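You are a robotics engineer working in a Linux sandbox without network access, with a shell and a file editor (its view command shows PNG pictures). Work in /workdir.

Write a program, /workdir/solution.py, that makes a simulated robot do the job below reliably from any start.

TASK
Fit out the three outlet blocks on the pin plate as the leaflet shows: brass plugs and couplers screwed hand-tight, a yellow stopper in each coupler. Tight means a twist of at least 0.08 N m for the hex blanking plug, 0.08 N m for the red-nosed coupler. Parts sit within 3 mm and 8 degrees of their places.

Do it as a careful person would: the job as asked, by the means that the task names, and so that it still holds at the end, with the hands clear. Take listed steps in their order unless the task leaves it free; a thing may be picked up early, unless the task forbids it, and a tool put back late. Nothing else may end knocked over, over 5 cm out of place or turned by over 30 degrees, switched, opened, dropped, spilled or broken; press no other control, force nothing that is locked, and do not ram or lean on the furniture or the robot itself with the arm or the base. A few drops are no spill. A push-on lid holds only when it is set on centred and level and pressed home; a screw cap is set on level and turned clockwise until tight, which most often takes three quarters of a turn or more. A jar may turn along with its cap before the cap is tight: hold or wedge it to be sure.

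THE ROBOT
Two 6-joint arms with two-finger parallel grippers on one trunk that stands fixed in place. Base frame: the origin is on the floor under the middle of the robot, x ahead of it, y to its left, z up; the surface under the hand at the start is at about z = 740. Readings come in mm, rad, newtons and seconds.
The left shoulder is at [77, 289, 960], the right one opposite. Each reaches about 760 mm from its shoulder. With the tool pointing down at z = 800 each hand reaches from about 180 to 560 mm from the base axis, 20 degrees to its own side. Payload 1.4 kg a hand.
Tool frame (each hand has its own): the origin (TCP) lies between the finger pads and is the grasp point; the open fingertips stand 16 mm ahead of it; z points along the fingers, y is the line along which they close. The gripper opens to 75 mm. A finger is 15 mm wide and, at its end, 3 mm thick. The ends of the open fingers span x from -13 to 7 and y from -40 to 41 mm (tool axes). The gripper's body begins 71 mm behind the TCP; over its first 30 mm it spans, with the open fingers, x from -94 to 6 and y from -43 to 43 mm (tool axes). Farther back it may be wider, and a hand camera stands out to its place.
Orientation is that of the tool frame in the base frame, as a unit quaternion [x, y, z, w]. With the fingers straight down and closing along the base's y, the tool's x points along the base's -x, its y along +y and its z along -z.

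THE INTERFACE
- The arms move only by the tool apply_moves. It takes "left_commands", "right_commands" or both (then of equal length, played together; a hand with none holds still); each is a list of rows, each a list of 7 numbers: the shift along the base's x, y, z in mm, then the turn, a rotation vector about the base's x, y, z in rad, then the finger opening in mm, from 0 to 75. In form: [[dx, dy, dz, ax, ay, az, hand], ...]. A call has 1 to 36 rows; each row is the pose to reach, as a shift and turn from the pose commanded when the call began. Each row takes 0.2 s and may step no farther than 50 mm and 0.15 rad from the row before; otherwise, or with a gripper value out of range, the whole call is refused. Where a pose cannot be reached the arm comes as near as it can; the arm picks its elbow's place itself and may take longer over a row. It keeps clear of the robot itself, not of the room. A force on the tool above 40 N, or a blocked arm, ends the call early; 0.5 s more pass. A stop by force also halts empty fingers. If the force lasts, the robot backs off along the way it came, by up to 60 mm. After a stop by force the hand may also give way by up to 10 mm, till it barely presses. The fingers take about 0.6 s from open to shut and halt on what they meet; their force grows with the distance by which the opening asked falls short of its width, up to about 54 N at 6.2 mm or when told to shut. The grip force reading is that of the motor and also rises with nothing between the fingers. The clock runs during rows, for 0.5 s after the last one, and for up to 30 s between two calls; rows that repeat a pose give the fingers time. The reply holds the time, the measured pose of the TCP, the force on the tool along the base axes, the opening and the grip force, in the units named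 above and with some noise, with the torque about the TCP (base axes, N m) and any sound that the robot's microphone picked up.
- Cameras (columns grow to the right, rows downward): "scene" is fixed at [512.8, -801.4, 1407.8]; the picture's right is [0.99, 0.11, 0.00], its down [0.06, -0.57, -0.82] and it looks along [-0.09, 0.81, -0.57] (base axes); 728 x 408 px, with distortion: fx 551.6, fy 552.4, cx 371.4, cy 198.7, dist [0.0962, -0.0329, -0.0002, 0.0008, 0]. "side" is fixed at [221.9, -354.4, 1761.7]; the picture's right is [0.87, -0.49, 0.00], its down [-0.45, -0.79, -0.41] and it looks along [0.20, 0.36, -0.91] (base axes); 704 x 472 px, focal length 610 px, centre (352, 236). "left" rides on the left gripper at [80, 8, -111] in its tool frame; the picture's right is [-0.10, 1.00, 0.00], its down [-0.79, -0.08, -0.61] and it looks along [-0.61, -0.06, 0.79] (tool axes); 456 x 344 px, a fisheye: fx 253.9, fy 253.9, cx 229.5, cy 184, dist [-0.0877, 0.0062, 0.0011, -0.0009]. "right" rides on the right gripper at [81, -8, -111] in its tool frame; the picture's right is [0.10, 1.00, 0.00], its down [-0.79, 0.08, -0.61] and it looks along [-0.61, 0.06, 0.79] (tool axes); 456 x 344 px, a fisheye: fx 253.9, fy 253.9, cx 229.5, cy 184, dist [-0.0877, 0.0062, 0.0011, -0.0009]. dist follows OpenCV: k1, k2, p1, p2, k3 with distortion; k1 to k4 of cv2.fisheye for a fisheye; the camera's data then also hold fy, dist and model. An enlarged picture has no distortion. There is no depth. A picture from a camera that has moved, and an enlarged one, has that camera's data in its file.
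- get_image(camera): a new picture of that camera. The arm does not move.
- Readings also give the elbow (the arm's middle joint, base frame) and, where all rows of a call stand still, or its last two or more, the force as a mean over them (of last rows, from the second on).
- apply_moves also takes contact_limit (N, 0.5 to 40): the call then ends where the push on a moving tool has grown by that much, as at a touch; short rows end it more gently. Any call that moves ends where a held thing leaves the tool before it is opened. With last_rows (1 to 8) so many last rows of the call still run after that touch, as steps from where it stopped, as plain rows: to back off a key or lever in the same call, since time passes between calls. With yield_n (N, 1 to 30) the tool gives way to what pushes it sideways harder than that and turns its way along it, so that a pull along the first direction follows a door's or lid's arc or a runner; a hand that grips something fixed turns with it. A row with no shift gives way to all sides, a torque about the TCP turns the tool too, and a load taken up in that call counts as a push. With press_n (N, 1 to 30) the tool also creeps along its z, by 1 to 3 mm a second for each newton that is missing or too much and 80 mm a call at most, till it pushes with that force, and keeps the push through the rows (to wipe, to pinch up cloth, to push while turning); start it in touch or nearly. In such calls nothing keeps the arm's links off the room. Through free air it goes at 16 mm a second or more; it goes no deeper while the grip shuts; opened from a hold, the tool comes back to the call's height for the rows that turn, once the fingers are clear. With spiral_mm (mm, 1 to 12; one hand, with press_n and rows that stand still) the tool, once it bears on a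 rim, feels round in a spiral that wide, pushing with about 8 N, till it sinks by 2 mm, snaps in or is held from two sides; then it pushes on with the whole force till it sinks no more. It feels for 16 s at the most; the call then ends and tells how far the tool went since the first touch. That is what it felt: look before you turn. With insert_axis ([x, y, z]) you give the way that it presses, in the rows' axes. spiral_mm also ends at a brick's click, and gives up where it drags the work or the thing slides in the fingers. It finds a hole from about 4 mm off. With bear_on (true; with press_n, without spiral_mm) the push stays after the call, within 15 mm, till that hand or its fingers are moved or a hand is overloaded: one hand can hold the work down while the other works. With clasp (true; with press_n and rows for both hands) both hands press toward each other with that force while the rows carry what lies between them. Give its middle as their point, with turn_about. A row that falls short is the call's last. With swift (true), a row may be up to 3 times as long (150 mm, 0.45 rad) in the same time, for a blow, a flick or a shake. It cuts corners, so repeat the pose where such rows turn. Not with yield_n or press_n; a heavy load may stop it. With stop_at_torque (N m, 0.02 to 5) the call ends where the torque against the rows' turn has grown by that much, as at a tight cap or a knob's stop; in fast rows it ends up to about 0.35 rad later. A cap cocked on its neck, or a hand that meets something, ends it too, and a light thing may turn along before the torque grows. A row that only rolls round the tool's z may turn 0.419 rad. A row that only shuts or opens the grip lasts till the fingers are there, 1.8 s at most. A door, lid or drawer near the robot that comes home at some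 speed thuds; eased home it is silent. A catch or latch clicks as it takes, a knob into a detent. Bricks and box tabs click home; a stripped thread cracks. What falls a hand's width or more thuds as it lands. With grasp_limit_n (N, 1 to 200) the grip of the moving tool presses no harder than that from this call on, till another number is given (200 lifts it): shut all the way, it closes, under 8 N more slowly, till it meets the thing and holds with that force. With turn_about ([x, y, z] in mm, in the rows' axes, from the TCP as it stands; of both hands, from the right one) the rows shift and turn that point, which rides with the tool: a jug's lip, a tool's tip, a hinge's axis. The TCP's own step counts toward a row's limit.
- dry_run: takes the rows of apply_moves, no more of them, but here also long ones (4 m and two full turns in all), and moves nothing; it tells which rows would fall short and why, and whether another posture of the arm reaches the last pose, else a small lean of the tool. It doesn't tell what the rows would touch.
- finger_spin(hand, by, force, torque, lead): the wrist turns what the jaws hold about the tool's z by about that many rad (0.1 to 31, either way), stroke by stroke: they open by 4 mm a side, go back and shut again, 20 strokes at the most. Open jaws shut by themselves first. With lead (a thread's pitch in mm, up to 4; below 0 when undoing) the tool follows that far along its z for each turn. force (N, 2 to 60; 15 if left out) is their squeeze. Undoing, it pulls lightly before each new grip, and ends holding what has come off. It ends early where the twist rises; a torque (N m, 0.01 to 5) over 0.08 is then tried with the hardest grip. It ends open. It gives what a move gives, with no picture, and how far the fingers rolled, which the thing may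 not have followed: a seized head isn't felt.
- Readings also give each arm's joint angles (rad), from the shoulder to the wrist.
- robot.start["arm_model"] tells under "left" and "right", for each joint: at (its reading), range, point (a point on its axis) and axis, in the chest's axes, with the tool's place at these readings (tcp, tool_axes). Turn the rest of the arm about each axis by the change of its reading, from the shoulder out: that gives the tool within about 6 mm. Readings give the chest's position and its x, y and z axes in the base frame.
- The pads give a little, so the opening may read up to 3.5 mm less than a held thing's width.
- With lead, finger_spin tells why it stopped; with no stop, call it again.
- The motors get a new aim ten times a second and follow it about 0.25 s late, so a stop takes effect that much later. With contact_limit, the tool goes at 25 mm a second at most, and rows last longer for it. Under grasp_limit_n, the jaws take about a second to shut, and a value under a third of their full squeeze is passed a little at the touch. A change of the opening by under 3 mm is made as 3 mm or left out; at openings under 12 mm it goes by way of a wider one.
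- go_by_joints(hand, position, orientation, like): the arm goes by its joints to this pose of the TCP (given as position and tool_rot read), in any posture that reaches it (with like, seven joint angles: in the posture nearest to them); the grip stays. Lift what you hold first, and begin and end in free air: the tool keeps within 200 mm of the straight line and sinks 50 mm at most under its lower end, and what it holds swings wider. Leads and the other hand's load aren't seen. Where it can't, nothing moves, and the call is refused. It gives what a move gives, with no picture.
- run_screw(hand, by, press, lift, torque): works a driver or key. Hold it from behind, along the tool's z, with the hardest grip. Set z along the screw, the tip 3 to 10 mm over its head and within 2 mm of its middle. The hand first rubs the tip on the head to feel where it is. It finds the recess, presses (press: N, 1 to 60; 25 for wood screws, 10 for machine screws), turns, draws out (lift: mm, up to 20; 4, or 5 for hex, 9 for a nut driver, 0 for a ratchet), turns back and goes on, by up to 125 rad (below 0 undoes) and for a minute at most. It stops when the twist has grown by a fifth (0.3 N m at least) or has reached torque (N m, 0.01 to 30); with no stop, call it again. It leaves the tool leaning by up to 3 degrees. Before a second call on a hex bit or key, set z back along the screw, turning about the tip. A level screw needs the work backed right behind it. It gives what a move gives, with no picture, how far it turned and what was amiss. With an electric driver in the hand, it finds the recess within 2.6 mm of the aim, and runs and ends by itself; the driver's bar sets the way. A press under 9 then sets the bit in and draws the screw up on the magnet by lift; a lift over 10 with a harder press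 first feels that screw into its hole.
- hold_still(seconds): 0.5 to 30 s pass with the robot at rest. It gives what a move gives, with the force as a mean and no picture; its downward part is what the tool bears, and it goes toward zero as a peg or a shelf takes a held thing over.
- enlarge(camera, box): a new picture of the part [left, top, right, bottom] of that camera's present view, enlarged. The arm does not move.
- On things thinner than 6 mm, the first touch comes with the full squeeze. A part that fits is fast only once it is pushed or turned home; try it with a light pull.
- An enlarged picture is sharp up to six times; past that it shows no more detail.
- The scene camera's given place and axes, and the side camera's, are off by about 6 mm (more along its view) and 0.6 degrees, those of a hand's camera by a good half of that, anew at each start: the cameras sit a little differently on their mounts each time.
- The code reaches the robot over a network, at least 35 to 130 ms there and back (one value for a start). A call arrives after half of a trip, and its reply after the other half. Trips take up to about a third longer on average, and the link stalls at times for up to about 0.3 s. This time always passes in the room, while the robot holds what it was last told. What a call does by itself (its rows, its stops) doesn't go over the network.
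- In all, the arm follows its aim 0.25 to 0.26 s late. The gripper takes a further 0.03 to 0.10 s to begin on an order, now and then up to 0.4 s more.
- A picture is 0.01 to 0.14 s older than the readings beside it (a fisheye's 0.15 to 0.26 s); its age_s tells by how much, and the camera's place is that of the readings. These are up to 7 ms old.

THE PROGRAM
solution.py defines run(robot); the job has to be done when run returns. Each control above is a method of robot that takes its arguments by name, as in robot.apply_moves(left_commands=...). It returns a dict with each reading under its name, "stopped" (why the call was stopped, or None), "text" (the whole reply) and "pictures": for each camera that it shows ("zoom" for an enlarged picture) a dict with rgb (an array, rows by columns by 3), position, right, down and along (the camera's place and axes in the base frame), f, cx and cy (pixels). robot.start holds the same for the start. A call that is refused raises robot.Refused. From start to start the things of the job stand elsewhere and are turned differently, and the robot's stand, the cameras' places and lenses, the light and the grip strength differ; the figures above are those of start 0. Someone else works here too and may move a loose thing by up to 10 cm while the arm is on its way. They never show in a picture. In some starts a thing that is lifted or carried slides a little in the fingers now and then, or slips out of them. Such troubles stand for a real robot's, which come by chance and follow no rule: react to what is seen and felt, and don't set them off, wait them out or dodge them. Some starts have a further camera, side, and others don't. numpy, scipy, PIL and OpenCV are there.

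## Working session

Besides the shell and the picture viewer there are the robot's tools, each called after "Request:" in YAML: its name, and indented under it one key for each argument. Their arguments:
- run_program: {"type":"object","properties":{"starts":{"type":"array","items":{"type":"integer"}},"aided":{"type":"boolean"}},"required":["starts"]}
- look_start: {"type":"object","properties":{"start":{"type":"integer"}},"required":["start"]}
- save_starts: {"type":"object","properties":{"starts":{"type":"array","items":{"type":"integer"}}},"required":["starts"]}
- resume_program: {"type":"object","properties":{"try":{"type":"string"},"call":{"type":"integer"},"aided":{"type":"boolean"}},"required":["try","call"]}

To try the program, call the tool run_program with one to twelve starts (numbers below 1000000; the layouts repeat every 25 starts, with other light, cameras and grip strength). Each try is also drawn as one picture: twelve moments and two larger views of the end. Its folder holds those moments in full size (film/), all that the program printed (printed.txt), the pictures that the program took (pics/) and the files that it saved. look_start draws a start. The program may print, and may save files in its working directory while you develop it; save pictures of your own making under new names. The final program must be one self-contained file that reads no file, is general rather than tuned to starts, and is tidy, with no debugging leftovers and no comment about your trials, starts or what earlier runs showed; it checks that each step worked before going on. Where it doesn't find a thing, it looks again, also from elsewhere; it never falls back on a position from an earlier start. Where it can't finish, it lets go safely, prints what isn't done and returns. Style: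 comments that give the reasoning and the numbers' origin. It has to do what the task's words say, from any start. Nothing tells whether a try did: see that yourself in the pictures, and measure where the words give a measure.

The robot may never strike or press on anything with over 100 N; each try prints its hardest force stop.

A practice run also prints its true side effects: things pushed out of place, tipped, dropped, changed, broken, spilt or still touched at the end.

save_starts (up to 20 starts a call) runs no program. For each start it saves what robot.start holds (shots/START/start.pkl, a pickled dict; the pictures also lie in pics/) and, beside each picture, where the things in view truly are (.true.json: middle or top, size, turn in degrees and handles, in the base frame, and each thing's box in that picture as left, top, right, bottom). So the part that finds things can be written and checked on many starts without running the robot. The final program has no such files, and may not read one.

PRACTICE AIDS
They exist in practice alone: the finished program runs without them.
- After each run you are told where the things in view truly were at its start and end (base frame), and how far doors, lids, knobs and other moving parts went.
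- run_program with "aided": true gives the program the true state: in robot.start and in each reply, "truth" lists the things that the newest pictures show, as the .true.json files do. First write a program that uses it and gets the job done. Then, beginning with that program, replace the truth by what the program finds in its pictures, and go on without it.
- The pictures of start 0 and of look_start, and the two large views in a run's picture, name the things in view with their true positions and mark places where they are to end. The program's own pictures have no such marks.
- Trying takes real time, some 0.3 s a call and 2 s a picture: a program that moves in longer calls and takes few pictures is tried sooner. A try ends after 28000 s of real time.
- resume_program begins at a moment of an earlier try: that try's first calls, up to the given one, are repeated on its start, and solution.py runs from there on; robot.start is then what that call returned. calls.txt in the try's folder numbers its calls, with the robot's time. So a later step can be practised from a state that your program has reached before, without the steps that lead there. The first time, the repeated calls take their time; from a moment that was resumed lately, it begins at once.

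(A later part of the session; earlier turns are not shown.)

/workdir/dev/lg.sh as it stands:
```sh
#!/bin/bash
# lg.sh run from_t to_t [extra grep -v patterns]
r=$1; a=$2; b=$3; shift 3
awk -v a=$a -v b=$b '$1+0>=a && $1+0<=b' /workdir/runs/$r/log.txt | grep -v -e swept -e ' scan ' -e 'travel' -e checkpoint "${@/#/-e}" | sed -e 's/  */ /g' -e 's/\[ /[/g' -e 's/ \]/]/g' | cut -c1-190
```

Request:
run_program:
  starts: [25,26,27,28,30,32,33,38]
  aided: true

```text
start 25: the program ran to its end; ended at 158 s after 155 calls; force stops 0; side effects: none; picture: runs/028_start25/film.png
truly, at the start (base frame, mm): twin-port outlet block middle [468.0, 235.0, 765.0], turned 0.0 degrees; yellow dust stopper middle [225.0, -190.0, 749.0], turned -95.0 degrees; twin-port outlet block middle [468.0, 322.0, 765.0], turned 0.0 degrees; yellow dust stopper middle [310.0, -195.0, 761.0], turned -90.0 degrees; twin-port outlet block middle [267.0, 216.0, 765.0], turned 33.0 degrees; yellow dust stopper middle [310.0, -250.0, 761.0], turned -90.0 degrees; hex blanking plug middle [544.0, -7.0, 763.0], turned 80.0 degrees; red-nosed coupler middle [551.0, -169.0, 760.0], turned 86.0 degrees; hex blanking plug middle [532.0, -111.0, 763.0], turned 153.0 degrees; red-nosed coupler middle [480.0, -195.0, 777.0], turned -90.0 degrees; hex blanking plug middle [395.0, -250.0, 763.0], turned -90.0 degrees; red-nosed coupler middle [527.0, -251.0, 762.0], turned -11.0 degrees; outlet parts board middle [395.0, 35.0, 749.0], turned -90.0 degrees; pin plate middle [437.0, 35.0, 762.0], turned -90.0 degrees
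truly, at the end (base frame, mm): twin-port outlet block middle [468.0, 235.0, 765.0], turned 0.0 degrees; yellow dust stopper middle [225.0, -190.0, 749.0], turned -95.0 degrees; twin-port outlet block middle [433.0, 121.0, 776.0], turned 0.0 degrees; yellow dust stopper middle [310.0, -195.0, 761.0], turned -90.0 degrees; twin-port outlet block middle [267.0, 216.0, 765.0], turned 33.0 degrees; yellow dust stopper middle [310.0, -250.0, 761.0], turned -90.0 degrees; hex blanking plug middle [544.0, -7.0, 763.0], turned 80.0 degrees; red-nosed coupler middle [551.0, -169.0, 760.0], turned 86.0 degrees; hex blanking plug middle [532.0, -111.0, 763.0], turned 153.0 degrees; red-nosed coupler middle [480.0, -195.0, 777.0], turned -90.0 degrees; hex blanking plug middle [395.0, -250.0, 763.0], turned -90.0 degrees; red-nosed coupler middle [527.0, -250.0, 762.0], turned -11.0 degrees
With the block of the left outlet: a block is no longer where it was.
With the block of the left outlet: there is no room to grip a block.
With the block of the left outlet: there is no room to grip a block.
With the block of the left outlet: there is no room to grip a block.
With the block of the left outlet: there is no room to grip a block.
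With the block of the left outlet: there is no room to grip a block.
With the block of the left outlet: there is no room to grip a block.
With the block of the left outlet: there is no room to grip a block.
Stopped: the block of the left outlet could not be fitted
Not done: the block of the left outlet
Not done: the block of the middle outlet
Not done: the block of the right outlet
Not done: the plug of the left outlet
Not done: the plug of the middle outlet
Not done: the plug of the right outlet
Not done: the coupler of the left outlet
Not done: the coupler of the middle outlet
Not done: the coupler of the right outlet
Not done: the stopper of the left outlet
Not done: the stopper of the middle outlet
Not done: the stopper of the right outlet

start 26: the program ran to its end; ended at 145 s after 129 calls; force stops 0; side effects: none; picture: runs/028_start26/film.png
truly, at the start (base frame, mm): twin-port outlet block middle [468.0, 335.0, 765.0], turned 0.0 degrees; yellow dust stopper middle [291.0, 54.0, 761.0], turned 41.0 degrees; twin-port outlet block middle [468.0, 422.0, 765.0], turned 0.0 degrees; yellow dust stopper middle [310.0, -95.0, 761.0], turned -90.0 degrees; twin-port outlet block middle [276.0, 186.0, 765.0], turned 60.0 degrees; yellow dust stopper middle [310.0, -150.0, 761.0], turned -90.0 degrees; hex blanking plug middle [578.0, -32.0, 751.0], turned 86.0 degrees; red-nosed coupler middle [543.0, 25.0, 762.0], turned 35.0 degrees; hex blanking plug middle [395.0, -95.0, 763.0], turned -90.0 degrees; red-nosed coupler middle [530.0, -142.0, 761.0], turned 157.0 degrees; hex blanking plug middle [270.0, -133.0, 763.0], turned -83.0 degrees; red-nosed coupler middle [481.0, -211.0, 756.0], turned 166.0 degrees; pin plate middle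 [437.0, 135.0, 762.0], turned -90.0 degrees; outlet parts board middle [395.0, 135.0, 749.0], turned -90.0 degrees; outlet block leaflet middle [727.0, 68.0, 873.0], turned -93.0 degrees
truly, at the end (base frame, mm): twin-port outlet block middle [433.0, 221.0, 776.0], turned 0.0 degrees; yellow dust stopper middle [291.0, 54.0, 761.0], turned 41.0 degrees; twin-port outlet block middle [468.0, 422.0, 765.0], turned 0.0 degrees; yellow dust stopper middle [310.0, -95.0, 761.0], turned -90.0 degrees; twin-port outlet block middle [276.0, 186.0, 765.0], turned 60.0 degrees; yellow dust stopper middle [310.0, -150.0, 761.0], turned -90.0 degrees; hex blanking plug middle [578.0, -32.0, 751.0], turned 86.0 degrees; red-nosed coupler middle [543.0, 25.0, 762.0], turned 35.0 degrees; hex blanking plug middle [395.0, -95.0, 763.0], turned -90.0 degrees; red-nosed coupler middle [530.0, -142.0, 761.0], turned 157.0 degrees; hex blanking plug middle [270.0, -133.0, 763.0], turned -83.0 degrees; red-nosed coupler middle [481.0, -211.0, 756.0], turned 166.0 degrees; pin plate middle [437.0, 135.0, 762.0], turned -90.0 degrees; outlet parts board middle [395.0, 135.0, 749.0], turned -90.0 degrees
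With the block of the left outlet: a block is no longer where it was.
With the block of the left outlet: there is no room to grip a block.
With the block of the left outlet: there is no room to grip a block.
With the block of the left outlet: there is no room to grip a block.
With the block of the left outlet: there is no room to grip a block.
With the block of the left outlet: there is no room to grip a block.
With the block of the left outlet: there is no room to grip a block.
With the block of the left outlet: there is no room to grip a block.
Stopped: the block of the left outlet could not be fitted
Not done: the block of the left outlet
Not done: the block of the middle outlet
Not done: the block of the right outlet
Not done: the plug of the left outlet
Not done: the plug of the middle outlet
Not done: the plug of the right outlet
Not done: the coupler of the left outlet
Not done: the coupler of the middle outlet
Not done: the coupler of the right outlet
Not done: the stopper of the left outlet
Not done: the stopper of the middle outlet
Not done: the stopper of the right outlet

start 27: the program ran to its end; ended at 195 s after 198 calls; force stops 0; side effects: none; picture: runs/028_start27/film.png
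truly, at the start (base frame, mm): twin-port outlet block middle [468.0, 285.0, 765.0], turned 0.0 degrees; yellow dust stopper middle [320.0, 20.0, 761.0], turned 159.0 degrees; twin-port outlet block middle [468.0, 372.0, 765.0], turned 0.0 degrees; yellow dust stopper middle [300.0, -58.0, 761.0], turned -165.0 degrees; twin-port outlet block middle [261.0, 141.0, 765.0], turned -166.0 degrees; yellow dust stopper middle [310.0, -200.0, 761.0], turned -90.0 degrees; hex blanking plug middle [565.0, -2.0, 749.0], turned -172.0 degrees; red-nosed coupler middle [479.0, -146.0, 777.0], turned 73.0 degrees; hex blanking plug middle [525.0, -58.0, 763.0], turned 106.0 degrees; red-nosed coupler middle [578.0, 79.0, 750.0], turned 79.0 degrees; hex blanking plug middle [274.0, 51.0, 763.0], turned -149.0 degrees; red-nosed coupler middle [514.0, -237.0, 761.0], turned -80.0 degrees; pin plate middle [437.0, 85.0, 762.0], turned -90.0 degrees; outlet parts board middle [395.0, 85.0, 749.0], turned -90.0 degrees; outlet block leaflet middle [732.0, 89.0, 873.0], turned -88.0 degrees
truly, at the end (base frame, mm): twin-port outlet block middle [433.0, 171.0, 776.0], turned 0.0 degrees; yellow dust stopper middle [320.0, 20.0, 761.0], turned 159.0 degrees; twin-port outlet block middle [468.0, 372.0, 765.0], turned 0.0 degrees; yellow dust stopper middle [300.0, -58.0, 761.0], turned -165.0 degrees; twin-port outlet block middle [261.0, 141.0, 765.0], turned -166.0 degrees; yellow dust stopper middle [310.0, -200.0, 761.0], turned -90.0 degrees; hex blanking plug middle [565.0, -2.0, 749.0], turned -172.0 degrees; red-nosed coupler middle [479.0, -146.0, 777.0], turned 73.0 degrees; hex blanking plug middle [525.0, -58.0, 763.0], turned 106.0 degrees; red-nosed coupler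 middle [578.0, 79.0, 750.0], turned 79.0 degrees; hex blanking plug middle [274.0, 51.0, 763.0], turned -149.0 degrees; red-nosed coupler middle [514.0, -237.0, 761.0], turned -80.0 degrees
With the block of the left outlet: a block is no longer where it was.
With the block of the left outlet: there is no room to grip a block.
With the block of the left outlet: there is no room to grip a block.
With the block of the left outlet: there is no room to grip a block.
With the block of the left outlet: there is no room to grip a block.
With the block of the left outlet: there is no room to grip a block.
With the block of the left outlet: there is no room to grip a block.
With the block of the left outlet: there is no room to grip a block.
Stopped: the block of the left outlet could not be fitted
Not done: the block of the left outlet
Not done: the block of the middle outlet
Not done: the block of the right outlet
Not done: the plug of the left outlet
Not done: the plug of the middle outlet
Not done: the plug of the right outlet
Not done: the coupler of the left outlet
Not done: the coupler of the middle outlet
Not done: the coupler of the right outlet
Not done: the stopper of the left outlet
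Not done: the stopper of the middle outlet
Not done: the stopper of the right outlet

start 28: the program ran to its end; ended at 204 s after 193 calls; force stops 0; side effects: none; picture: runs/028_start28/film.png
truly, at the start (base frame, mm): twin-port outlet block middle [468.0, 135.0, 765.0], turned 0.0 degrees; yellow dust stopper middle [228.0, -297.0, 749.0], turned 27.0 degrees; twin-port outlet block middle [468.0, 222.0, 765.0], turned 0.0 degrees; yellow dust stopper middle [255.0, -239.0, 761.0], turned -118.0 degrees; twin-port outlet block middle [289.0, 244.0, 765.0], turned -146.0 degrees; yellow dust stopper middle [310.0, -350.0, 761.0], turned -90.0 degrees; hex blanking plug middle [543.0, -127.0, 763.0], turned -178.0 degrees; red-nosed coupler middle [531.0, -197.0, 762.0], turned -28.0 degrees; hex blanking plug middle [396.0, -239.0, 763.0], turned 113.0 degrees; red-nosed coupler middle [573.0, -268.0, 749.0], turned -128.0 degrees; hex blanking plug middle [395.0, -350.0, 763.0], turned -90.0 degrees; red-nosed coupler middle [233.0, -351.0, 757.0], turned -131.0 degrees; outlet parts board middle [395.0, -65.0, 749.0], turned -90.0 degrees; pin plate middle [437.0, -65.0, 762.0], turned -90.0 degrees; outlet block leaflet middle [719.0, -126.0, 873.0], turned -91.0 degrees
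truly, at the end (base frame, mm): twin-port outlet block middle [433.0, 20.0, 776.0], turned 0.0 degrees; yellow dust stopper middle [228.0, -297.0, 749.0], turned 27.0 degrees; twin-port outlet block middle [378.0, 200.0, 765.0], turned 0.0 degrees; yellow dust stopper middle [255.0, -239.0, 761.0], turned -118.0 degrees; twin-port outlet block middle [289.0, 243.0, 765.0], turned -146.0 degrees; yellow dust stopper middle [310.0, -350.0, 761.0], turned -90.0 degrees; hex blanking plug middle [543.0, -127.0, 763.0], turned -178.0 degrees; red-nosed coupler middle [531.0, -197.0, 762.0], turned -28.0 degrees; hex blanking plug middle [396.0, -239.0, 763.0], turned 113.0 degrees; red-nosed coupler middle [573.0, -268.0, 749.0], turned -128.0 degrees; hex blanking plug middle [395.0, -350.0, 763.0], turned -90.0 degrees; red-nosed coupler middle [233.0, -351.0, 757.0], turned -132.0 degrees
With the block of the left outlet: a block is no longer where it was.
With the block of the left outlet: a block is no longer where it was.
With the block of the left outlet: there is no room to grip a block.
With the block of the left outlet: there is no room to grip a block.
With the block of the left outlet: there is no room to grip a block.
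With the block of the left outlet: there is no room to grip a block.
With the block of the left outlet: there is no room to grip a block.
With the block of the left outlet: there is no room to grip a block.
Stopped: the block of the left outlet could not be fitted
Not done: the block of the left outlet
Not done: the block of the middle outlet
Not done: the block of the right outlet
Not done: the plug of the left outlet
Not done: the plug of the middle outlet
Not done: the plug of the right outlet
Not done: the coupler of the left outlet
Not done: the coupler of the middle outlet
Not done: the coupler of the right outlet
Not done: the stopper of the left outlet
Not done: the stopper of the middle outlet
Not done: the stopper of the right outlet

start 30: the program ran to its end; ended at 728 s after 443 calls; force stops 0; side effects: none; picture: runs/028_start30/film.png
truly, at the start (base frame, mm): twin-port outlet block middle [518.0, 335.0, 765.0], turned 0.0 degrees; yellow dust stopper middle [355.0, -2.0, 761.0], turned -103.0 degrees; twin-port outlet block middle [518.0, 422.0, 765.0], turned 0.0 degrees; yellow dust stopper middle [404.0, 76.0, 761.0], turned 108.0 degrees; twin-port outlet block middle [315.0, 278.0, 765.0], turned 21.0 degrees; yellow dust stopper middle [360.0, -150.0, 761.0], turned -90.0 degrees; hex blanking plug middle [445.0, -40.0, 763.0], turned -90.0 degrees; red-nosed coupler middle [593.0, 29.0, 762.0], turned 25.0 degrees; hex blanking plug middle [627.0, 69.0, 751.0], turned 33.0 degrees; red-nosed coupler middle [618.0, -101.0, 750.0], turned -151.0 degrees; hex blanking plug middle [626.0, -170.0, 749.0], turned -97.0 degrees; red-nosed coupler middle [311.0, -104.0, 762.0], turned 23.0 degrees; outlet parts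 board middle [445.0, 135.0, 749.0], turned -90.0 degrees; pin plate middle [487.0, 135.0, 762.0], turned -90.0 degrees
truly, at the end (base frame, mm): twin-port outlet block middle [484.0, 220.0, 776.0], turned -1.0 degrees; yellow dust stopper middle [355.0, -2.0, 761.0], turned -103.0 degrees; twin-port outlet block middle [484.0, 135.0, 776.0], turned -1.0 degrees; yellow dust stopper middle [404.0, 76.0, 761.0], turned 108.0 degrees; twin-port outlet block middle [483.0, 50.0, 776.0], turned 1.0 degrees; yellow dust stopper middle [360.0, -150.0, 761.0], turned -90.0 degrees; hex blanking plug middle [475.0, 221.0, 792.0], turned 13.0 degrees; red-nosed coupler middle [594.0, 29.0, 762.0], turned 28.0 degrees; hex blanking plug middle [627.0, 69.0, 751.0], turned 33.0 degrees; red-nosed coupler middle [618.0, -101.0, 750.0], turned -151.0 degrees; hex blanking plug middle [475.0, 136.0, 792.0], turned -46.0 degrees; red-nosed coupler middle [311.0, -104.0, 762.0], turned 23.0 degrees
With the block of the right outlet: the arm stopped: stopped in row 7 (left hand): the held thing left the tool; the commanded pose is now the measured one.
With the plug of the middle outlet: there is no room to grip a plug.
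With the plug of the right outlet: there is no room to grip a plug.
With the plug of the right outlet: there is no room to grip a plug.
With the plug of the right outlet: there is no room to grip a plug.
With the plug of the right outlet: there is no room to grip a plug.
With the plug of the right outlet: there is no room to grip a plug.
With the plug of the right outlet: there is no room to grip a plug.
With the plug of the right outlet: there is no room to grip a plug.
With the plug of the right outlet: there is no room to grip a plug.
Stopped: the plug of the right outlet could not be fitted
Not done: the plug of the right outlet
Not done: the coupler of the left outlet
Not done: the coupler of the middle outlet
Not done: the coupler of the right outlet
Not done: the stopper of the left outlet
Not done: the stopper of the middle outlet
Not done: the stopper of the right outlet

start 32: the program ran to its end; ended at 161 s after 153 calls; force stops 0; side effects: none; picture: runs/028_start32/film.png
truly, at the start (base frame, mm): twin-port outlet block middle [468.0, 185.0, 765.0], turned 0.0 degrees; yellow dust stopper middle [264.0, -204.0, 761.0], turned 162.0 degrees; twin-port outlet block middle [468.0, 272.0, 765.0], turned 0.0 degrees; yellow dust stopper middle [265.0, -135.0, 761.0], turned -1.0 degrees; twin-port outlet block middle [303.0, 281.0, 765.0], turned 86.0 degrees; yellow dust stopper middle [310.0, -300.0, 761.0], turned -90.0 degrees; hex blanking plug middle [587.0, -196.0, 751.0], turned 108.0 degrees; red-nosed coupler middle [575.0, -26.0, 750.0], turned 114.0 degrees; hex blanking plug middle [539.0, -240.0, 763.0], turned -138.0 degrees; red-nosed coupler middle [551.0, -138.0, 760.0], turned 94.0 degrees; hex blanking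 plug middle [543.0, -311.0, 763.0], turned -150.0 degrees; red-nosed coupler middle [480.0, -300.0, 777.0], turned -90.0 degrees; pin plate middle [437.0, -15.0, 762.0], turned -90.0 degrees; outlet parts board middle [395.0, -15.0, 749.0], turned -90.0 degrees
truly, at the end (base frame, mm): twin-port outlet block middle [468.0, 185.0, 765.0], turned 0.0 degrees; yellow dust stopper middle [264.0, -204.0, 761.0], turned 162.0 degrees; twin-port outlet block middle [468.0, 272.0, 765.0], turned 0.0 degrees; yellow dust stopper middle [265.0, -135.0, 761.0], turned -1.0 degrees; twin-port outlet block middle [433.0, 71.0, 776.0], turned 0.0 degrees; yellow dust stopper middle [310.0, -300.0, 761.0], turned -90.0 degrees; hex blanking plug middle [587.0, -196.0, 751.0], turned 108.0 degrees; red-nosed coupler middle [575.0, -26.0, 750.0], turned 114.0 degrees; hex blanking plug middle [539.0, -240.0, 763.0], turned -138.0 degrees; red-nosed coupler middle [551.0, -138.0, 760.0], turned 94.0 degrees; hex blanking plug middle [543.0, -311.0, 763.0], turned -150.0 degrees; red-nosed coupler middle [480.0, -300.0, 777.0], turned -90.0 degrees
With the block of the left outlet: a block is no longer where it was.
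With the block of the left outlet: there is no room to grip a block.
With the block of the left outlet: there is no room to grip a block.
With the block of the left outlet: there is no room to grip a block.
With the block of the left outlet: there is no room to grip a block.
With the block of the left outlet: there is no room to grip a block.
With the block of the left outlet: there is no room to grip a block.
With the block of the left outlet: there is no room to grip a block.
Stopped: the block of the left outlet could not be fitted
Not done: the block of the left outlet
Not done: the block of the middle outlet
Not done: the block of the right outlet
Not done: the plug of the left outlet
Not done: the plug of the middle outlet
Not done: the plug of the right outlet
Not done: the coupler of the left outlet
Not done: the coupler of the middle outlet
Not done: the coupler of the right outlet
Not done: the stopper of the left outlet
Not done: the stopper of the middle outlet
Not done: the stopper of the right outlet

start 33: the program ran to its end; ended at 1756 s after 1047 calls; force stops 0; side effects: none; picture: runs/028_start33/film.png
truly, at the start (base frame, mm): twin-port outlet block middle [418.0, 285.0, 765.0], turned 0.0 degrees; yellow dust stopper middle [215.0, 9.0, 761.0], turned 163.0 degrees; twin-port outlet block middle [418.0, 372.0, 765.0], turned 0.0 degrees; yellow dust stopper middle [216.0, -40.0, 761.0], turned -75.0 degrees; twin-port outlet block middle [205.0, 289.0, 765.0], turned 171.0 degrees; yellow dust stopper middle [260.0, -200.0, 761.0], turned -90.0 degrees; hex blanking plug middle [345.0, -90.0, 763.0], turned -90.0 degrees; red-nosed coupler middle [482.0, 73.0, 762.0], turned -167.0 degrees; hex blanking plug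 middle [489.0, -121.0, 763.0], turned 37.0 degrees; red-nosed coupler middle [523.0, 91.0, 750.0], turned 31.0 degrees; hex blanking plug middle [345.0, -200.0, 763.0], turned -90.0 degrees; red-nosed coupler middle [446.0, -281.0, 749.0], turned 94.0 degrees; pin plate middle [387.0, 85.0, 762.0], turned -90.0 degrees; outlet parts board middle [345.0, 85.0, 749.0], turned -90.0 degrees; outlet block leaflet middle [682.0, 49.0, 873.0], turned -96.0 degrees
truly, at the end (base frame, mm): twin-port outlet block middle [383.0, 170.0, 776.0], turned 1.0 degrees; yellow dust stopper middle [215.0, 9.0, 761.0], turned 163.0 degrees; twin-port outlet block middle [383.0, 85.0, 776.0], turned 0.0 degrees; yellow dust stopper middle [216.0, -40.0, 761.0], turned -75.0 degrees; twin-port outlet block middle [383.0, 0.0, 776.0], turned 1.0 degrees; yellow dust stopper middle [260.0, -200.0, 761.0], turned -90.0 degrees; hex blanking plug middle [375.0, 170.0, 792.0], turned -59.0 degrees; red-nosed coupler middle [415.0, 85.0, 807.0], turned 68.0 degrees; hex blanking plug middle [375.0, 85.0, 792.0], turned -135.0 degrees; red-nosed coupler middle [415.0, 1.0, 807.0], turned 176.0 degrees; hex blanking plug middle [375.0, 0.0, 792.0], turned 47.0 degrees; red-nosed coupler middle [415.0, 170.0, 807.0], turned 96.0 degrees
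With the plug of the right outlet: the plug of the right outlet did not go in.
With the coupler of the right outlet: a coupler is no longer where it was.
With the stopper of the left outlet: a stopper is no longer where it was.
With the stopper of the left outlet: a stopper is no longer where it was.
With the stopper of the left outlet: a stopper is no longer where it was.
With the stopper of the left outlet: a stopper is no longer where it was.
With the stopper of the left outlet: a stopper is no longer where it was.
With the stopper of the left outlet: a stopper is no longer where it was.
With the stopper of the left outlet: a stopper is no longer where it was.
With the stopper of the left outlet: a stopper is no longer where it was.
Stopped: the stopper of the left outlet could not be fitted
Not done: the stopper of the left outlet
Not done: the stopper of the middle outlet
Not done: the stopper of the right outlet

start 38: the program ran to its end; ended at 164 s after 152 calls; force stops 0; side effects: none; picture: runs/028_start38/film.png
truly, at the start (base frame, mm): twin-port outlet block middle [468.0, 285.0, 765.0], turned 0.0 degrees; yellow dust stopper middle [267.0, -139.0, 761.0], turned 140.0 degrees; twin-port outlet block middle [468.0, 372.0, 765.0], turned 0.0 degrees; yellow dust stopper middle [339.0, -26.0, 761.0], turned -134.0 degrees; twin-port outlet block middle [261.0, 388.0, 765.0], turned 36.0 degrees; yellow dust stopper middle [310.0, -200.0, 761.0], turned -90.0 degrees; hex blanking plug middle [575.0, -158.0, 751.0], turned 162.0 degrees; red-nosed coupler middle [572.0, -68.0, 749.0], turned -123.0 degrees; hex blanking plug middle [541.0, 60.0, 763.0], turned 171.0 degrees; red-nosed coupler middle [533.0, -156.0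, 762.0], turned 169.0 degrees; hex blanking plug middle [208.0, -232.0, 751.0], turned 122.0 degrees; red-nosed coupler middle [477.0, -278.0, 749.0], turned 88.0 degrees; outlet parts board middle [395.0, 85.0, 749.0], turned -90.0 degrees; pin plate middle [437.0, 85.0, 762.0], turned -90.0 degrees
truly, at the end (base frame, mm): twin-port outlet block middle [433.0, 171.0, 776.0], turned 0.0 degrees; yellow dust stopper middle [267.0, -139.0, 761.0], turned 140.0 degrees; twin-port outlet block middle [468.0, 372.0, 765.0], turned 0.0 degrees; yellow dust stopper middle [339.0, -26.0, 761.0], turned -134.0 degrees; twin-port outlet block middle [261.0, 388.0, 765.0], turned 36.0 degrees; yellow dust stopper middle [310.0, -200.0, 761.0], turned -90.0 degrees; hex blanking plug middle [575.0, -158.0, 751.0], turned 162.0 degrees; red-nosed coupler middle [572.0, -68.0, 749.0], turned -123.0 degrees; hex blanking plug middle [541.0, 60.0, 763.0], turned 171.0 degrees; red-nosed coupler middle [533.0, -156.0, 762.0], turned 169.0 degrees; hex blanking plug middle [208.0, -232.0, 751.0], turned 122.0 degrees; red-nosed coupler middle [477.0, -278.0, 749.0], turned 88.0 degrees
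With the block of the left outlet: a block is no longer where it was.
With the block of the left outlet: there is no room to grip a block.
With the block of the left outlet: there is no room to grip a block.
With the block of the left outlet: there is no room to grip a block.
With the block of the left outlet: there is no room to grip a block.
With the block of the left outlet: there is no room to grip a block.
With the block of the left outlet: there is no room to grip a block.
With the block of the left outlet: there is no room to grip a block.
Stopped: the block of the left outlet could not be fitted
Not done: the block of the left outlet
Not done: the block of the middle outlet
Not done: the block of the right outlet
Not done: the plug of the left outlet
Not done: the plug of the middle outlet
Not done: the plug of the right outlet
Not done: the coupler of the left outlet
Not done: the coupler of the middle outlet
Not done: the coupler of the right outlet
Not done: the stopper of the left outlet
Not done: the stopper of the middle outlet
Not done: the stopper of the right outlet
```

```bash
cd /workdir; grep -h -e inspect runs/028_*/log.txt | sed -e 's/  */ /g' -e 's/\[ /[/g' | cut -c1-170; python3 dev/kv.py 028_start25 0 200 fitted
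```

```text
 107 inspect 0.80 [-1.5 2.9 2. ] slant 0.72 block at [36.4 87.9 778.5] tilt 0 dir 0 | true block off [-1.6 1.9 2.5] yaw 0 tilt 0
 110 inspect 0.80 [-0.2 -0.3 4.5] slant 0.71 block at [37.7 84.7 781. ] tilt 3 dir -1 | true block off [-0.3 -1.3 5. ] yaw 0 tilt 0
 104 inspect 0.81 [-1.6 2.8 2.1] slant 0.72 block at [36.3 87.8 778.6] tilt 0 dir -0 | true block off [-1.7 1.8 2.6] yaw 0 tilt 0
 107 inspect 0.80 [-0.3 -0.5 4.2] slant 0.71 block at [37.6 84.5 780.7] tilt 2 dir -1 | true block off [-0.4 -1.5 4.7] yaw 0 tilt 0
 144 inspect 0.82 [-1.2 2.5 1.7] slant 0.68 block at [36.7 87.5 778.2] tilt 0 dir 0 | true block off [-1.3 1.5 2.2] yaw 0 tilt 0
 147 inspect 0.81 [-0.4 -0.8 3.6] slant 0.71 block at [37.5 84.2 780.1] tilt 2 dir -1 | true block off [-0.5 -1.8 4.1] yaw 0 tilt 0
 157 inspect 0.80 [-1.5 2.8 2.2] slant 0.72 block at [36.4 87.8 778.7] tilt 1 dir 1 | true block off [-1.6 2.8 2.7] yaw 0 tilt 0
 160 inspect 0.80 [-0.1 -0.1 6.1] slant 0.66 block at [37.8 84.9 782.6] tilt 2 dir -0 | true block off [-0.2 -0.1 6.6] yaw 0 tilt 0
 102 inspect 0.74 [-1.5 -0.9 5.1] slant 0.66 block at [36.4 84.1 781.6] tilt 1 dir -1 | true block off [-1.6 -0.9 5.6] yaw 0 tilt 0
 105 inspect 0.82 [-0. 0.1 0.6] slant 0.64 block at [37.9 85.1 777.1] tilt 0 dir -0 | true block off [-0.1 0.1 1.1] yaw 0 tilt 0
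 145 inspect 0.80 [-0.2 0.4 -0.6] slant 0.72 block at [37.7 0.4 775.9] tilt 0 dir 1 | true block off [-0.3 0.4 -0.1] yaw 1 tilt 0
 208 inspect 0.81 [-0. 0. -0.3] slant 0.71 block at [37.9 -85. 776.2] tilt 0 dir 1 | true block off [-0.1 0. 0.2] yaw 1 tilt 0
 375 inspect 0.31 [-0.5 0.6 0.7] slant 0.70 plug at [29.3 85.6 793.7] tilt 0 dir 134 | true plug off [-0.7 -0.4 1.7] yaw 13 tilt 0
 670 inspect 0.34 [-0.1 0.1 -0. ] slant 0.68 plug at [29.7 0.1 793. ] tilt 0 dir 134 | true plug off [-0.3 -0.9 1. ] yaw -46 tilt 0
 110 inspect 0.80 [-1.5 2.8 2.1] slant 0.72 block at [36.4 87.8 778.6] tilt 0 dir 0 | true block off [-1.6 1.8 2.6] yaw 0 tilt 0
 113 inspect 0.69 [0.2 0.3 6.1] slant 0.71 block at [38.1 85.3 782.6] tilt 1 dir -0 | true block off [0.1 -0.7 6.6] yaw 0 tilt 0
 108 inspect 0.82 [-0. 0.5 -0.2] slant 0.67 block at [37.9 85.5 776.3] tilt 0 dir 0 | true block off [-0.1 -0.5 0.3] yaw 0 tilt 0
 147 inspect 0.81 [0. -0. 0.1] slant 0.72 block at [37.9 -0. 776.6] tilt 0 dir -0 | true block off [-0.1 -1. 0.6] yaw 0 tilt 0
 228 inspect 0.80 [-0.2 0.5 0.4] slant 0.71 block at [37.7 -84.5 776.9] tilt 0 dir -0 | true block off [-0.3 -0.5 0.9] yaw 0 tilt 0
 395 inspect 0.33 [-0.3 0.3 0.5] slant 0.70 plug at [29.5 85.3 793.5] tilt 0 dir 119 | true plug off [-0.5 -0.7 1.5] yaw -61 tilt 0
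 614 inspect 0.32 [-0.1 0.2 0.2] slant 0.73 plug at [29.7 0.2 793.2] tilt 0 dir 104 | true plug off [-0.3 -0.8 1.2] yaw -136 tilt 0
 891 inspect 0.31 [0.2 0. 0.7] slant 0.71 plug at [30. -85. 793.7] tilt 0 dir 164 | true plug off [-0. -1. 1.7] yaw 44 tilt 0
1112 inspect 0.55 [-0.2 0.2 0.7] slant 0.66 coupler at [69.8 85.2 807.8] tilt 1 dir 142 | true coupler off [-0.2 0.2 0.8] yaw 96 tilt 0
1376 inspect 0.56 [-0.1 0.3 0.2] slant 0.74 coupler at [69.9 0.3 807.3] tilt 1 dir 135 | true coupler off [-0.1 0.3 0.3] yaw 68 tilt 0
1592 inspect 0.61 [0.1 -0.1 0.7] slant 0.64 coupler at [70.1 -85.1 807.8] tilt 1 dir 129 | true coupler off [0.1 -1.1 0.8] yaw 176 tilt 0
 113 inspect 0.80 [-1.4 2.6 2.2] slant 0.72 block at [36.5 87.6 778.7] tilt 1 dir 1 | true block off [-1.5 1.6 2.7] yaw 0 tilt 0
 116 inspect 0.77 [-0.3 -0.6 4.3] slant 0.71 block at [37.6 84.4 780.8] tilt 2 dir -0 | true block off [-0.4 -1.6 4.8] yaw 0 tilt 0
2 [('fitted', 107), ('fitted', 110)]
```

View /tmp/kv.png

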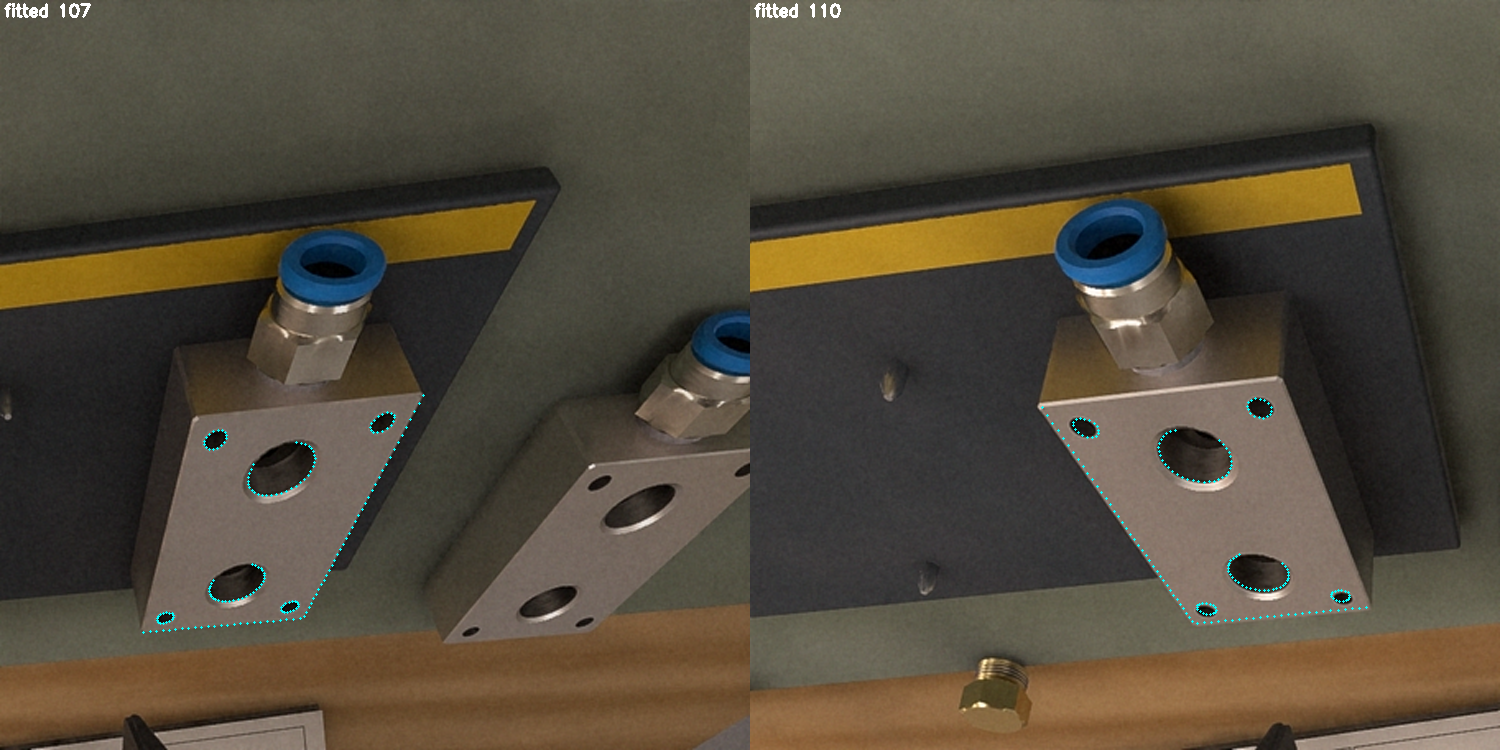

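```bash
cd /workdir && dev/lg.sh 028_start33 1592 1660 | cut -c1-175 | head -50; python3 dev/kv.py 028_start33 1592 1660 again
```

```text
1592 locate left True 403 0.98 surprise 1.83 moved [0.4 1.5 -0.4]
1592 bolder 49 0.59
1592 locate left True 83 1.00 surprise 0.91 moved [-1.6 -0.3 1.2]
1592 inspect 0.61 [0.1 -0.1 0.7] slant 0.64 coupler at [70.1 -85.1 807.8] tilt 1 dir 129 | true coupler off [0.1 -1.1 0.8] yaw 176 tilt 0
1592 SLOT 9 the stopper of the left outlet
1592 pick left cost 0.48 stopper at [-129.2 -125.1 762.3] tilt 0 dir -4 | true stopper off [-0.2 -0.1 1.3] yaw -75 tilt 0 yaw -4 lean 5 cant -0 pinch [0. 0. 16.5] axis [-0.1 0
1599 locate left True 364 0.83 surprise 3.01 moved [0.7 1.4 -0.7]
1599 again [0.82, 0.83] stopper at [-130. -123.8 762.4] tilt 0 dir -15 | true stopper off [-1. 1.2 1.4] yaw -75 tilt 0 moved [-0.8 1.3 0.1]
1599 take cost 0.48 yaw 0 lean 5 cant -0 pinch [0. 0. 16.5] axis [-0.1 0. -1.]
1602 locate left True 178 0.66 surprise 1.74 moved [-0.9 -0.7 -0.]
1602 again [0.0] stopper at [-141. -132. 761.4] tilt 0 dir -15 | true stopper off [-12. -7. 0.4] yaw -75 tilt 0 moved [-11.1 -8.3 -1.]
1602 TROUBLE a stopper is no longer where it was
1608 view left [-86.3 0. 1014.4] gain 21.08 unseen 25
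1608 locate left True 336 0.95 surprise 2.09 moved [1.5 -0.8 -1.5]
1613 view left [-144.9 -160. 1012.8] gain 7.09 unseen 5
1613 locate left True 509 0.94 surprise 2.14 moved [1.4 0.9 -0.5]
1613 search over, missing [] deck [179.3 -195. 825.6 175.7 205. 826.5]
1613 pick left cost 0.48 stopper at [-130.2 -76.1 762.4] tilt 0 dir -11 | true stopper off [-0.2 -0.1 1.4] yaw 163 tilt 0 yaw 4 lean 5 cant -0 pinch [0. 0. 16.5] axis [-0.1 0.
1620 locate left True 395 0.89 surprise 1.98 moved [-1.1 -0.2 0.4]
1620 again [0.78, 0.78] stopper at [-130.4 -74.5 762.4] tilt 0 dir 5 | true stopper off [-0.4 1.5 1.4] yaw 163 tilt 0 moved [-0.2 1.5 -0.]
1620 take cost 0.29 yaw 5 lean 5 cant -0 pinch [0. 0. 16.5] axis [-0.1 0. -1.]
1623 locate left True 166 0.69 surprise 1.97 moved [1.1 0.5 0.2]
1623 again [0.0] stopper at [-140.5 -83.8 761.2] tilt 0 dir 5 | true stopper off [-10.5 -7.8 0.2] yaw 163 tilt 0 moved [-10. -9.3 -1.2]
1623 TROUBLE a stopper is no longer where it was
1629 view left [-94.8 31.9 1014.4] gain 19.96 unseen 23
1629 locate left True 380 0.87 surprise 2.03 moved [0.4 -0.7 -0.9]
1634 view left [-77.8 -161.6 1022.] gain 6.02 unseen 4
1634 locate left True 426 0.95 surprise 2.92 moved [2.1 0.6 -0.5]
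1634 search over, missing [] deck [179.4 -195.2 825.5 175.5 204.8 826.7]
1634 pick left cost 0.48 stopper at [-129. -124.1 762.7] tilt 0 dir -10 | true stopper off [0. 0.9 1.7] yaw -75 tilt 0 yaw 5 lean 5 cant 0 pinch [0. 0. 16.5] axis [-0.1 0. -1.
1641 locate left True 389 0.92 surprise 1.91 moved [-0.3 0.9 0.2]
1641 again [0.78, 0.79] stopper at [-130. -123.8 762.6] tilt 0 dir 11 | true stopper off [-1. 1.2 1.6] yaw -75 tilt 0 moved [-1. 0.3 -0.1]
1641 take cost 0.48 yaw -4 lean 5 cant 0 pinch [0. 0. 16.5] axis [-0.1 0. -1.]
1645 locate left True 197 0.68 surprise 1.09 moved [-0.5 0.4 0.2]
1645 again [0.0] stopper at [-141.4 -131.4 761.3] tilt 0 dir 11 | true stopper off [-12.4 -6.4 0.3] yaw -75 tilt 0 moved [-11.4 -7.5 -1.2]
1645 TROUBLE a stopper is no longer where it was
1650 view left [-86.3 0. 1014.4] gain 21.08 unseen 25
1650 locate left True 336 0.97 surprise 1.63 moved [1. -0.9 -0.9]
1655 view left [-144.9 -160. 1012.8] gain 7.09 unseen 5
1655 locate left True 516 0.95 surprise 1.54 moved [0.3 0.9 -0.2]
1655 search over, missing [] deck [179.5 -195.1 825.5 175.6 204.9 826.7]
1655 pick left cost 0.39 stopper at [-129. -124.3 762.8] tilt 0 dir 1 | true stopper off [-0. 0.7 1.8] yaw -75 tilt 0 yaw 1 lean 10 cant -0 pinch [0. -0. 16.5] axis [-0.2 0. -
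6 [('again', 1599), ('again', 1602), ('again', 1620), ('again', 1623), ('again', 1641), ('again', 1645)]
```

View /tmp/kv.png

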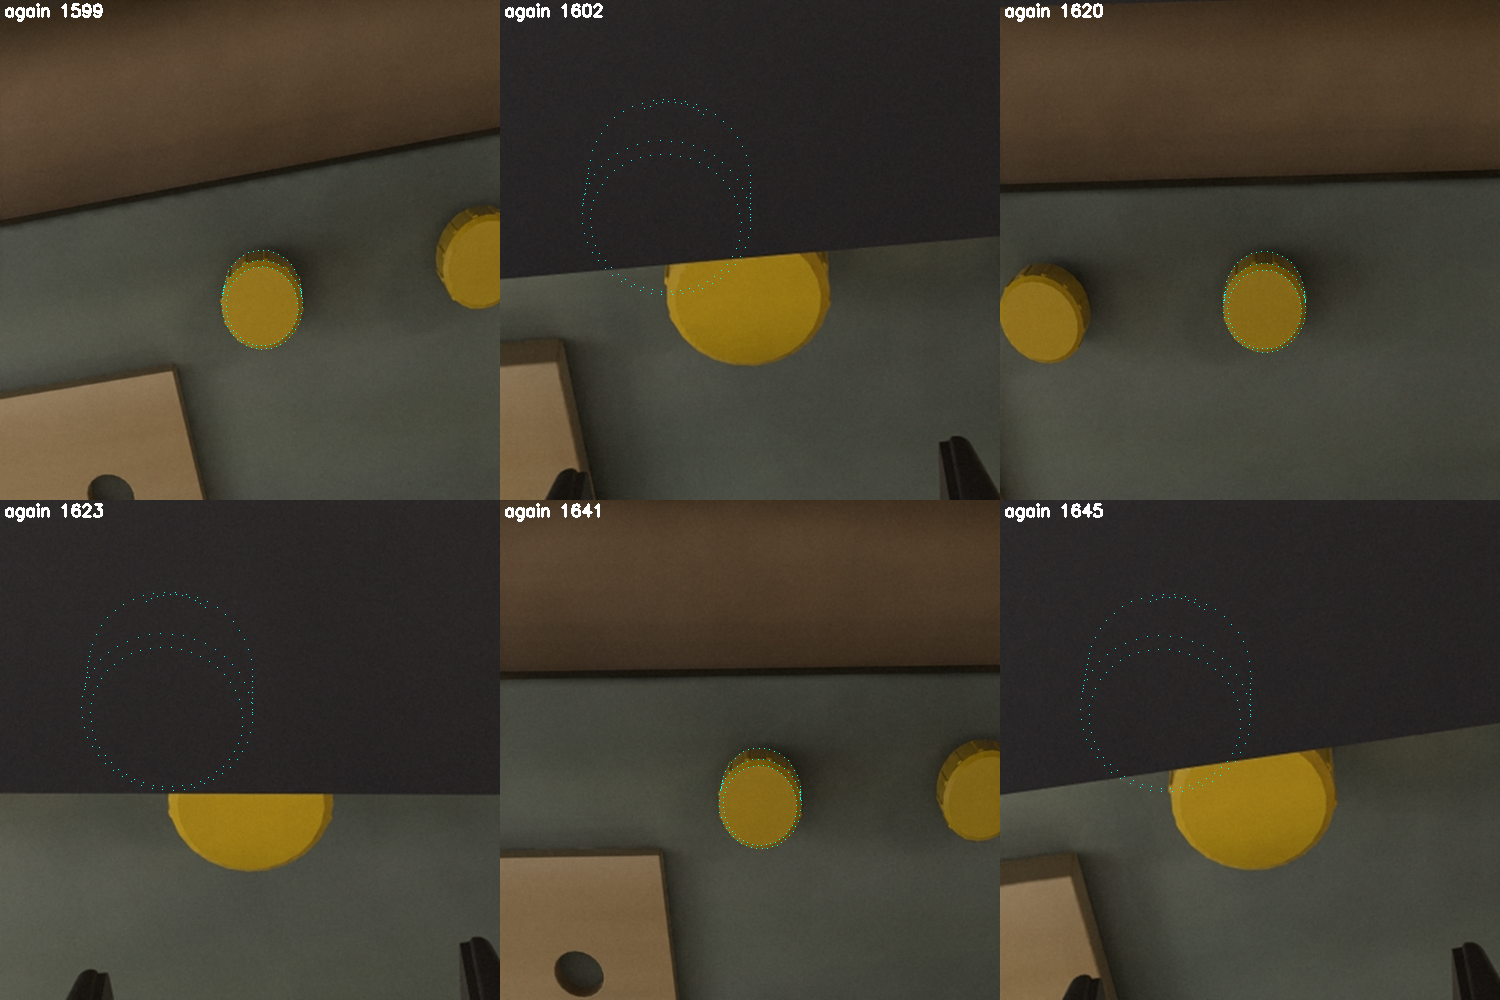

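```bash
cd /workdir && grep -h -e "TRUE NEW" runs/028_*/log.txt | wc -l; dev/lg.sh 028_start30 145 185 locate | cut -c1-175 | head -24; echo; dev/lg.sh 028_start30 375 470 locate gauge stroke slide | cut -c1-175 | head -40;  grep -e have -e leaflet runs/028_start30/log.txt | sed -e 's/  */ /g' | cut -c1-120
```

```text
2
 145 inspect 0.80 [-0.2 0.4 -0.6] slant 0.72 block at [37.7 0.4 775.9] tilt 0 dir 1 | true block off [-0.3 0.4 -0.1] yaw 1 tilt 0
 145 SLOT 2 the block of the right outlet
 145 pick left cost 0.99 block at [-132.4 143.1 763.] tilt 1 dir 21 | true block off [-2.4 0.1 -2.] yaw 21 tilt 0 yaw 21 lean 20 cant -0 pinch [-3. 0. 11.] axis [-0.3 0. -0.9]
 149 again [0.83, 0.82] block at [-131.1 144. 764.9] tilt 0 dir 21 | true block off [-1.1 1. -0.1] yaw 21 tilt 0 moved [1.3 0.9 2.]
 149 take cost 0.71 yaw 21 lean 20 cant 0 pinch [-3. 0. 11.] axis [-0.3 0. -0.9]
 152 again [0.83] block at [-130.1 144.4 764.5] tilt 0 dir 21 | true block off [-0.1 1.4 -0.5] yaw 21 tilt 0 moved [1. 0.4 -0.5]
 155 at grasp [-2.1 -1.6 0.5]
 156 shut [-2.8 -0.7 0.2] w 50.80
 158 !! stopped in row 7 (left hand): the held thing left the tool; the commanded pose is now the measured one []
 158 TROUBLE the arm stopped: stopped in row 7 (left hand): the held thing left the tool; the commanded pose is now the measured one
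 166 view left [-264.5 93.9 987.4] gain 24.70 unseen 26
 166 search over, missing [] deck [164.1 -195.7 823.7 156.7 204.2 821.4]
 166 pick left cost 0.71 block at [-132.5 143.7 765.1] tilt 1 dir 20 | true block off [-1.5 1.7 0.1] yaw 20 tilt 0 yaw 20 lean 20 cant 0 pinch [-3. 0. 11.] axis [-0.3 0. -0.9]
 169 again [0.83, 0.83] block at [-131.9 143.2 764.9] tilt 0 dir 20 | true block off [-0.9 1.2 -0.1] yaw 20 tilt 0 moved [0.6 -0.4 -0.1]
 169 take cost 0.72 yaw 20 lean 20 cant 0 pinch [-3. 0. 11.] axis [-0.3 0. -0.9]
 172 again [0.83] block at [-131.3 142.8 764.8] tilt 0 dir 20 | true block off [-0.3 0.8 -0.2] yaw 20 tilt 0 moved [0.6 -0.4 -0.2]
 175 at grasp [-3.1 -0.5 -0.7]
 176 shut [-3.6 -0.4 -1.2] w 50.80
 179 gauge [0.64, 0.59] shift [-0. 0. 0.1] turn [0.2 -0.9 0.1] pinch [-6.1 0. 8.7] w 50.80 block at [-131.6 143.9 834.7] tilt 1 dir 19 | true block off [0.4 0.9 0.7] yaw 20 ti
 179 release cost 1.17 True
 179 fit the block of the right outlet left yaw 0 lean 19 cant 0
 184 gauge [0.68, 0.66] shift [-0.2 -0.1 0.2] turn [0.1 0.1 -0.] pinch [-6.4 0.1 8.8] w 50.80 block at [36.8 -86.1 845.8] tilt 0 dir -0 | true block off [0.8 -0.1 -0.2] yaw 1 

 375 inspect 0.31 [-0.5 0.6 0.7] slant 0.70 plug at [29.3 85.6 793.7] tilt 0 dir 134 | true plug off [-0.7 -0.4 1.7] yaw 13 tilt 0
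 375 SLOT 4 the plug of the middle outlet
 375 pick left cost 6.67 plug at [182.7 -63.1 751.2] tilt 1 dir 34 | true plug off [0.7 2.9 0.2] yaw 33 tilt 0 yaw -71 lean 50 cant 0 pinch [0. 0. 17.1] axis [-0.8 0. -0.6]
 383 bolder 25 0.07
 383 again [0.25, 0.08] plug at [172.9 -87.7 753.2] tilt 0 dir 31 | true plug off [-9.1 -21.7 2.2] yaw 33 tilt 0 moved [-9.9 -24.6 2.1]
 383 pick right cost 37.18 plug at [172.9 -87.7 753.2] tilt 0 dir 31 | true plug off [-9.1 -21.7 2.2] yaw 33 tilt 0 yaw 46 lean 45 cant -0 pinch [-0. 0. 17.3] axis [-0.7 0. -0
 383 TROUBLE there is no room to grip a plug
 387 view left [56.8 81.4 947.4] gain 13.40 unseen 20
 395 view left [-39.5 -66.1 987.4] gain 8.10 unseen 7
 395 search over, missing [] deck [168. -195. 824.1 157.4 204.9 822.]
 395 pick right cost 7.31 plug at [181.9 -306.2 749.4] tilt 89 dir -6 | true plug off [0.9 -1.2 0.4] yaw -97 tilt 90 yaw -6 lean 36 cant -0 pinch [0. 0. 14.1] axis [-0.8 0. 0.
 407 again [0.47, 0.47] plug at [181.1 -305.6 750.6] tilt 89 dir -7 | true plug off [0.1 -0.6 1.6] yaw -97 tilt 90 moved [-0.8 0.5 1.2]
 407 take cost 7.06 yaw -7 lean 36 cant -0 pinch [0. 0. 14.1] axis [-0.8 0. 0.6]
 410 again [0.48] plug at [181.3 -305.8 750.4] tilt 89 dir -7 | true plug off [0.3 -0.8 1.4] yaw -97 tilt 90 moved [0.3 -0.2 -0.2]
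 413 at grasp [5.4 -0.7 -0.5]
 414 shut [3.5 0.1 -2.3] w 20.90
 417 release cost 6.30 False
 425 put plug at [-126. 120. 763.] tilt 90 dir 90 | true plug off [-7. 5. -73.] yaw 2 tilt 84 yaw 88 lean 42 cant -0
 432 down [3.8 -1.8 -2.7] [-0.1 0.4 0.2]
 439 again [0.33, 0.45] plug at [-121.5 117.9 761.3] tilt 89 dir 88 | true plug off [-0.5 -0.1 0.3] yaw -2 tilt 90 moved [-2.1 -1.1 -1.6]
 439 pick left cost 3.47 plug at [-121.5 117.9 761.3] tilt 89 dir 88 | true plug off [-0.5 -0.1 0.3] yaw -2 tilt 90 yaw 88 lean -34 cant -0 pinch [0. 0. 16.9] axis [-0.8 0. -0
 455 again [0.56, 0.56] plug at [-121.6 118.2 762.4] tilt 90 dir 88 | true plug off [-0.6 0.2 1.4] yaw -2 tilt 90 moved [-0.2 0.3 1.1]
 455 take cost 3.28 yaw 88 lean -35 cant -0 pinch [0. 0. 16.9] axis [-0.8 0. -0.6]
 458 again [0.59] plug at [-121.8 117.6 762.6] tilt 90 dir 88 | true plug off [-0.8 -0.4 1.6] yaw -2 tilt 90 moved [-0.2 -0.6 0.2]
 461 at grasp [0.2 0.1 -0.9]
 462 shut [1.2 1.9 -1.1] w 20.90
 466 release cost 2.93 False
 55 leaflet 41.30 [234. -20. 740.] -6.00
 55 have 0.48 coupler at [-134.9 -239.9 760.6] tilt 91 dir -67 | true coupler off [-0.9 -0.9 -1.4] yaw 23 tilt 91
 55 have 0.74 stopper at [-41. -58.1 761.2] tilt 1 dir 5 | true stopper off [0. 0.9 0.2] yaw 108 tilt 0
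 55 have 0.78 stopper at [ -90.7 -137.3 762. ] tilt 1 dir -5 | true stopper off [-0.7 -0.3 1. ] yaw -103 tilt 0
 55 have 0.38 plug at [ -0.4 -175.1 763.5] tilt 1 dir 30 | true plug off [-0.4 -0.1 0.5] yaw -90 tilt 0
 55 have 0.57 coupler at [ 150. -105.6 761.2] tilt 91 dir -64 | true coupler off [ 2. 0.4 -0.8] yaw 25 tilt 90
 55 have 0.46 plug at [ 181.9 -306.2 749.4] tilt 89 dir -6 | true plug off [ 0.9 -1.2 0.4] yaw -97 tilt 90
 55 have 0.55 coupler at [ 174.1 -236.5 749.5] tilt 92 dir 119 | true coupler off [ 1.1 -0.5 -0.5] yaw -151 tilt 91
 55 have 0.74 block at [ 72.5 199.9 766.3] tilt 1 dir 0 | true block off [-0.5 -0.1 1.3] yaw 0 tilt 0
 55 have 0.83 block at [ 73.2 286.8 764.3] tilt 1 dir -0 | true block off [ 0.2 -0.2 -0.7] yaw 0 tilt 0
 55 have 0.56 block at [-132.4 143.1 763. ] tilt 1 dir 21 | true block off [-2.4 0.1 -2. ] yaw 21 tilt 0
 55 have 0.27 plug at [182.7 -63.1 751.2] tilt 1 dir 34 | true plug off [0.7 2.9 0.2] yaw 33 tilt 0
 55 have 0.54 stopper at [ -85.5 -285.5 762.1] tilt 1 dir -1 | true stopper off [-0.5 -0.5 1.1] yaw -90 tilt 0
```

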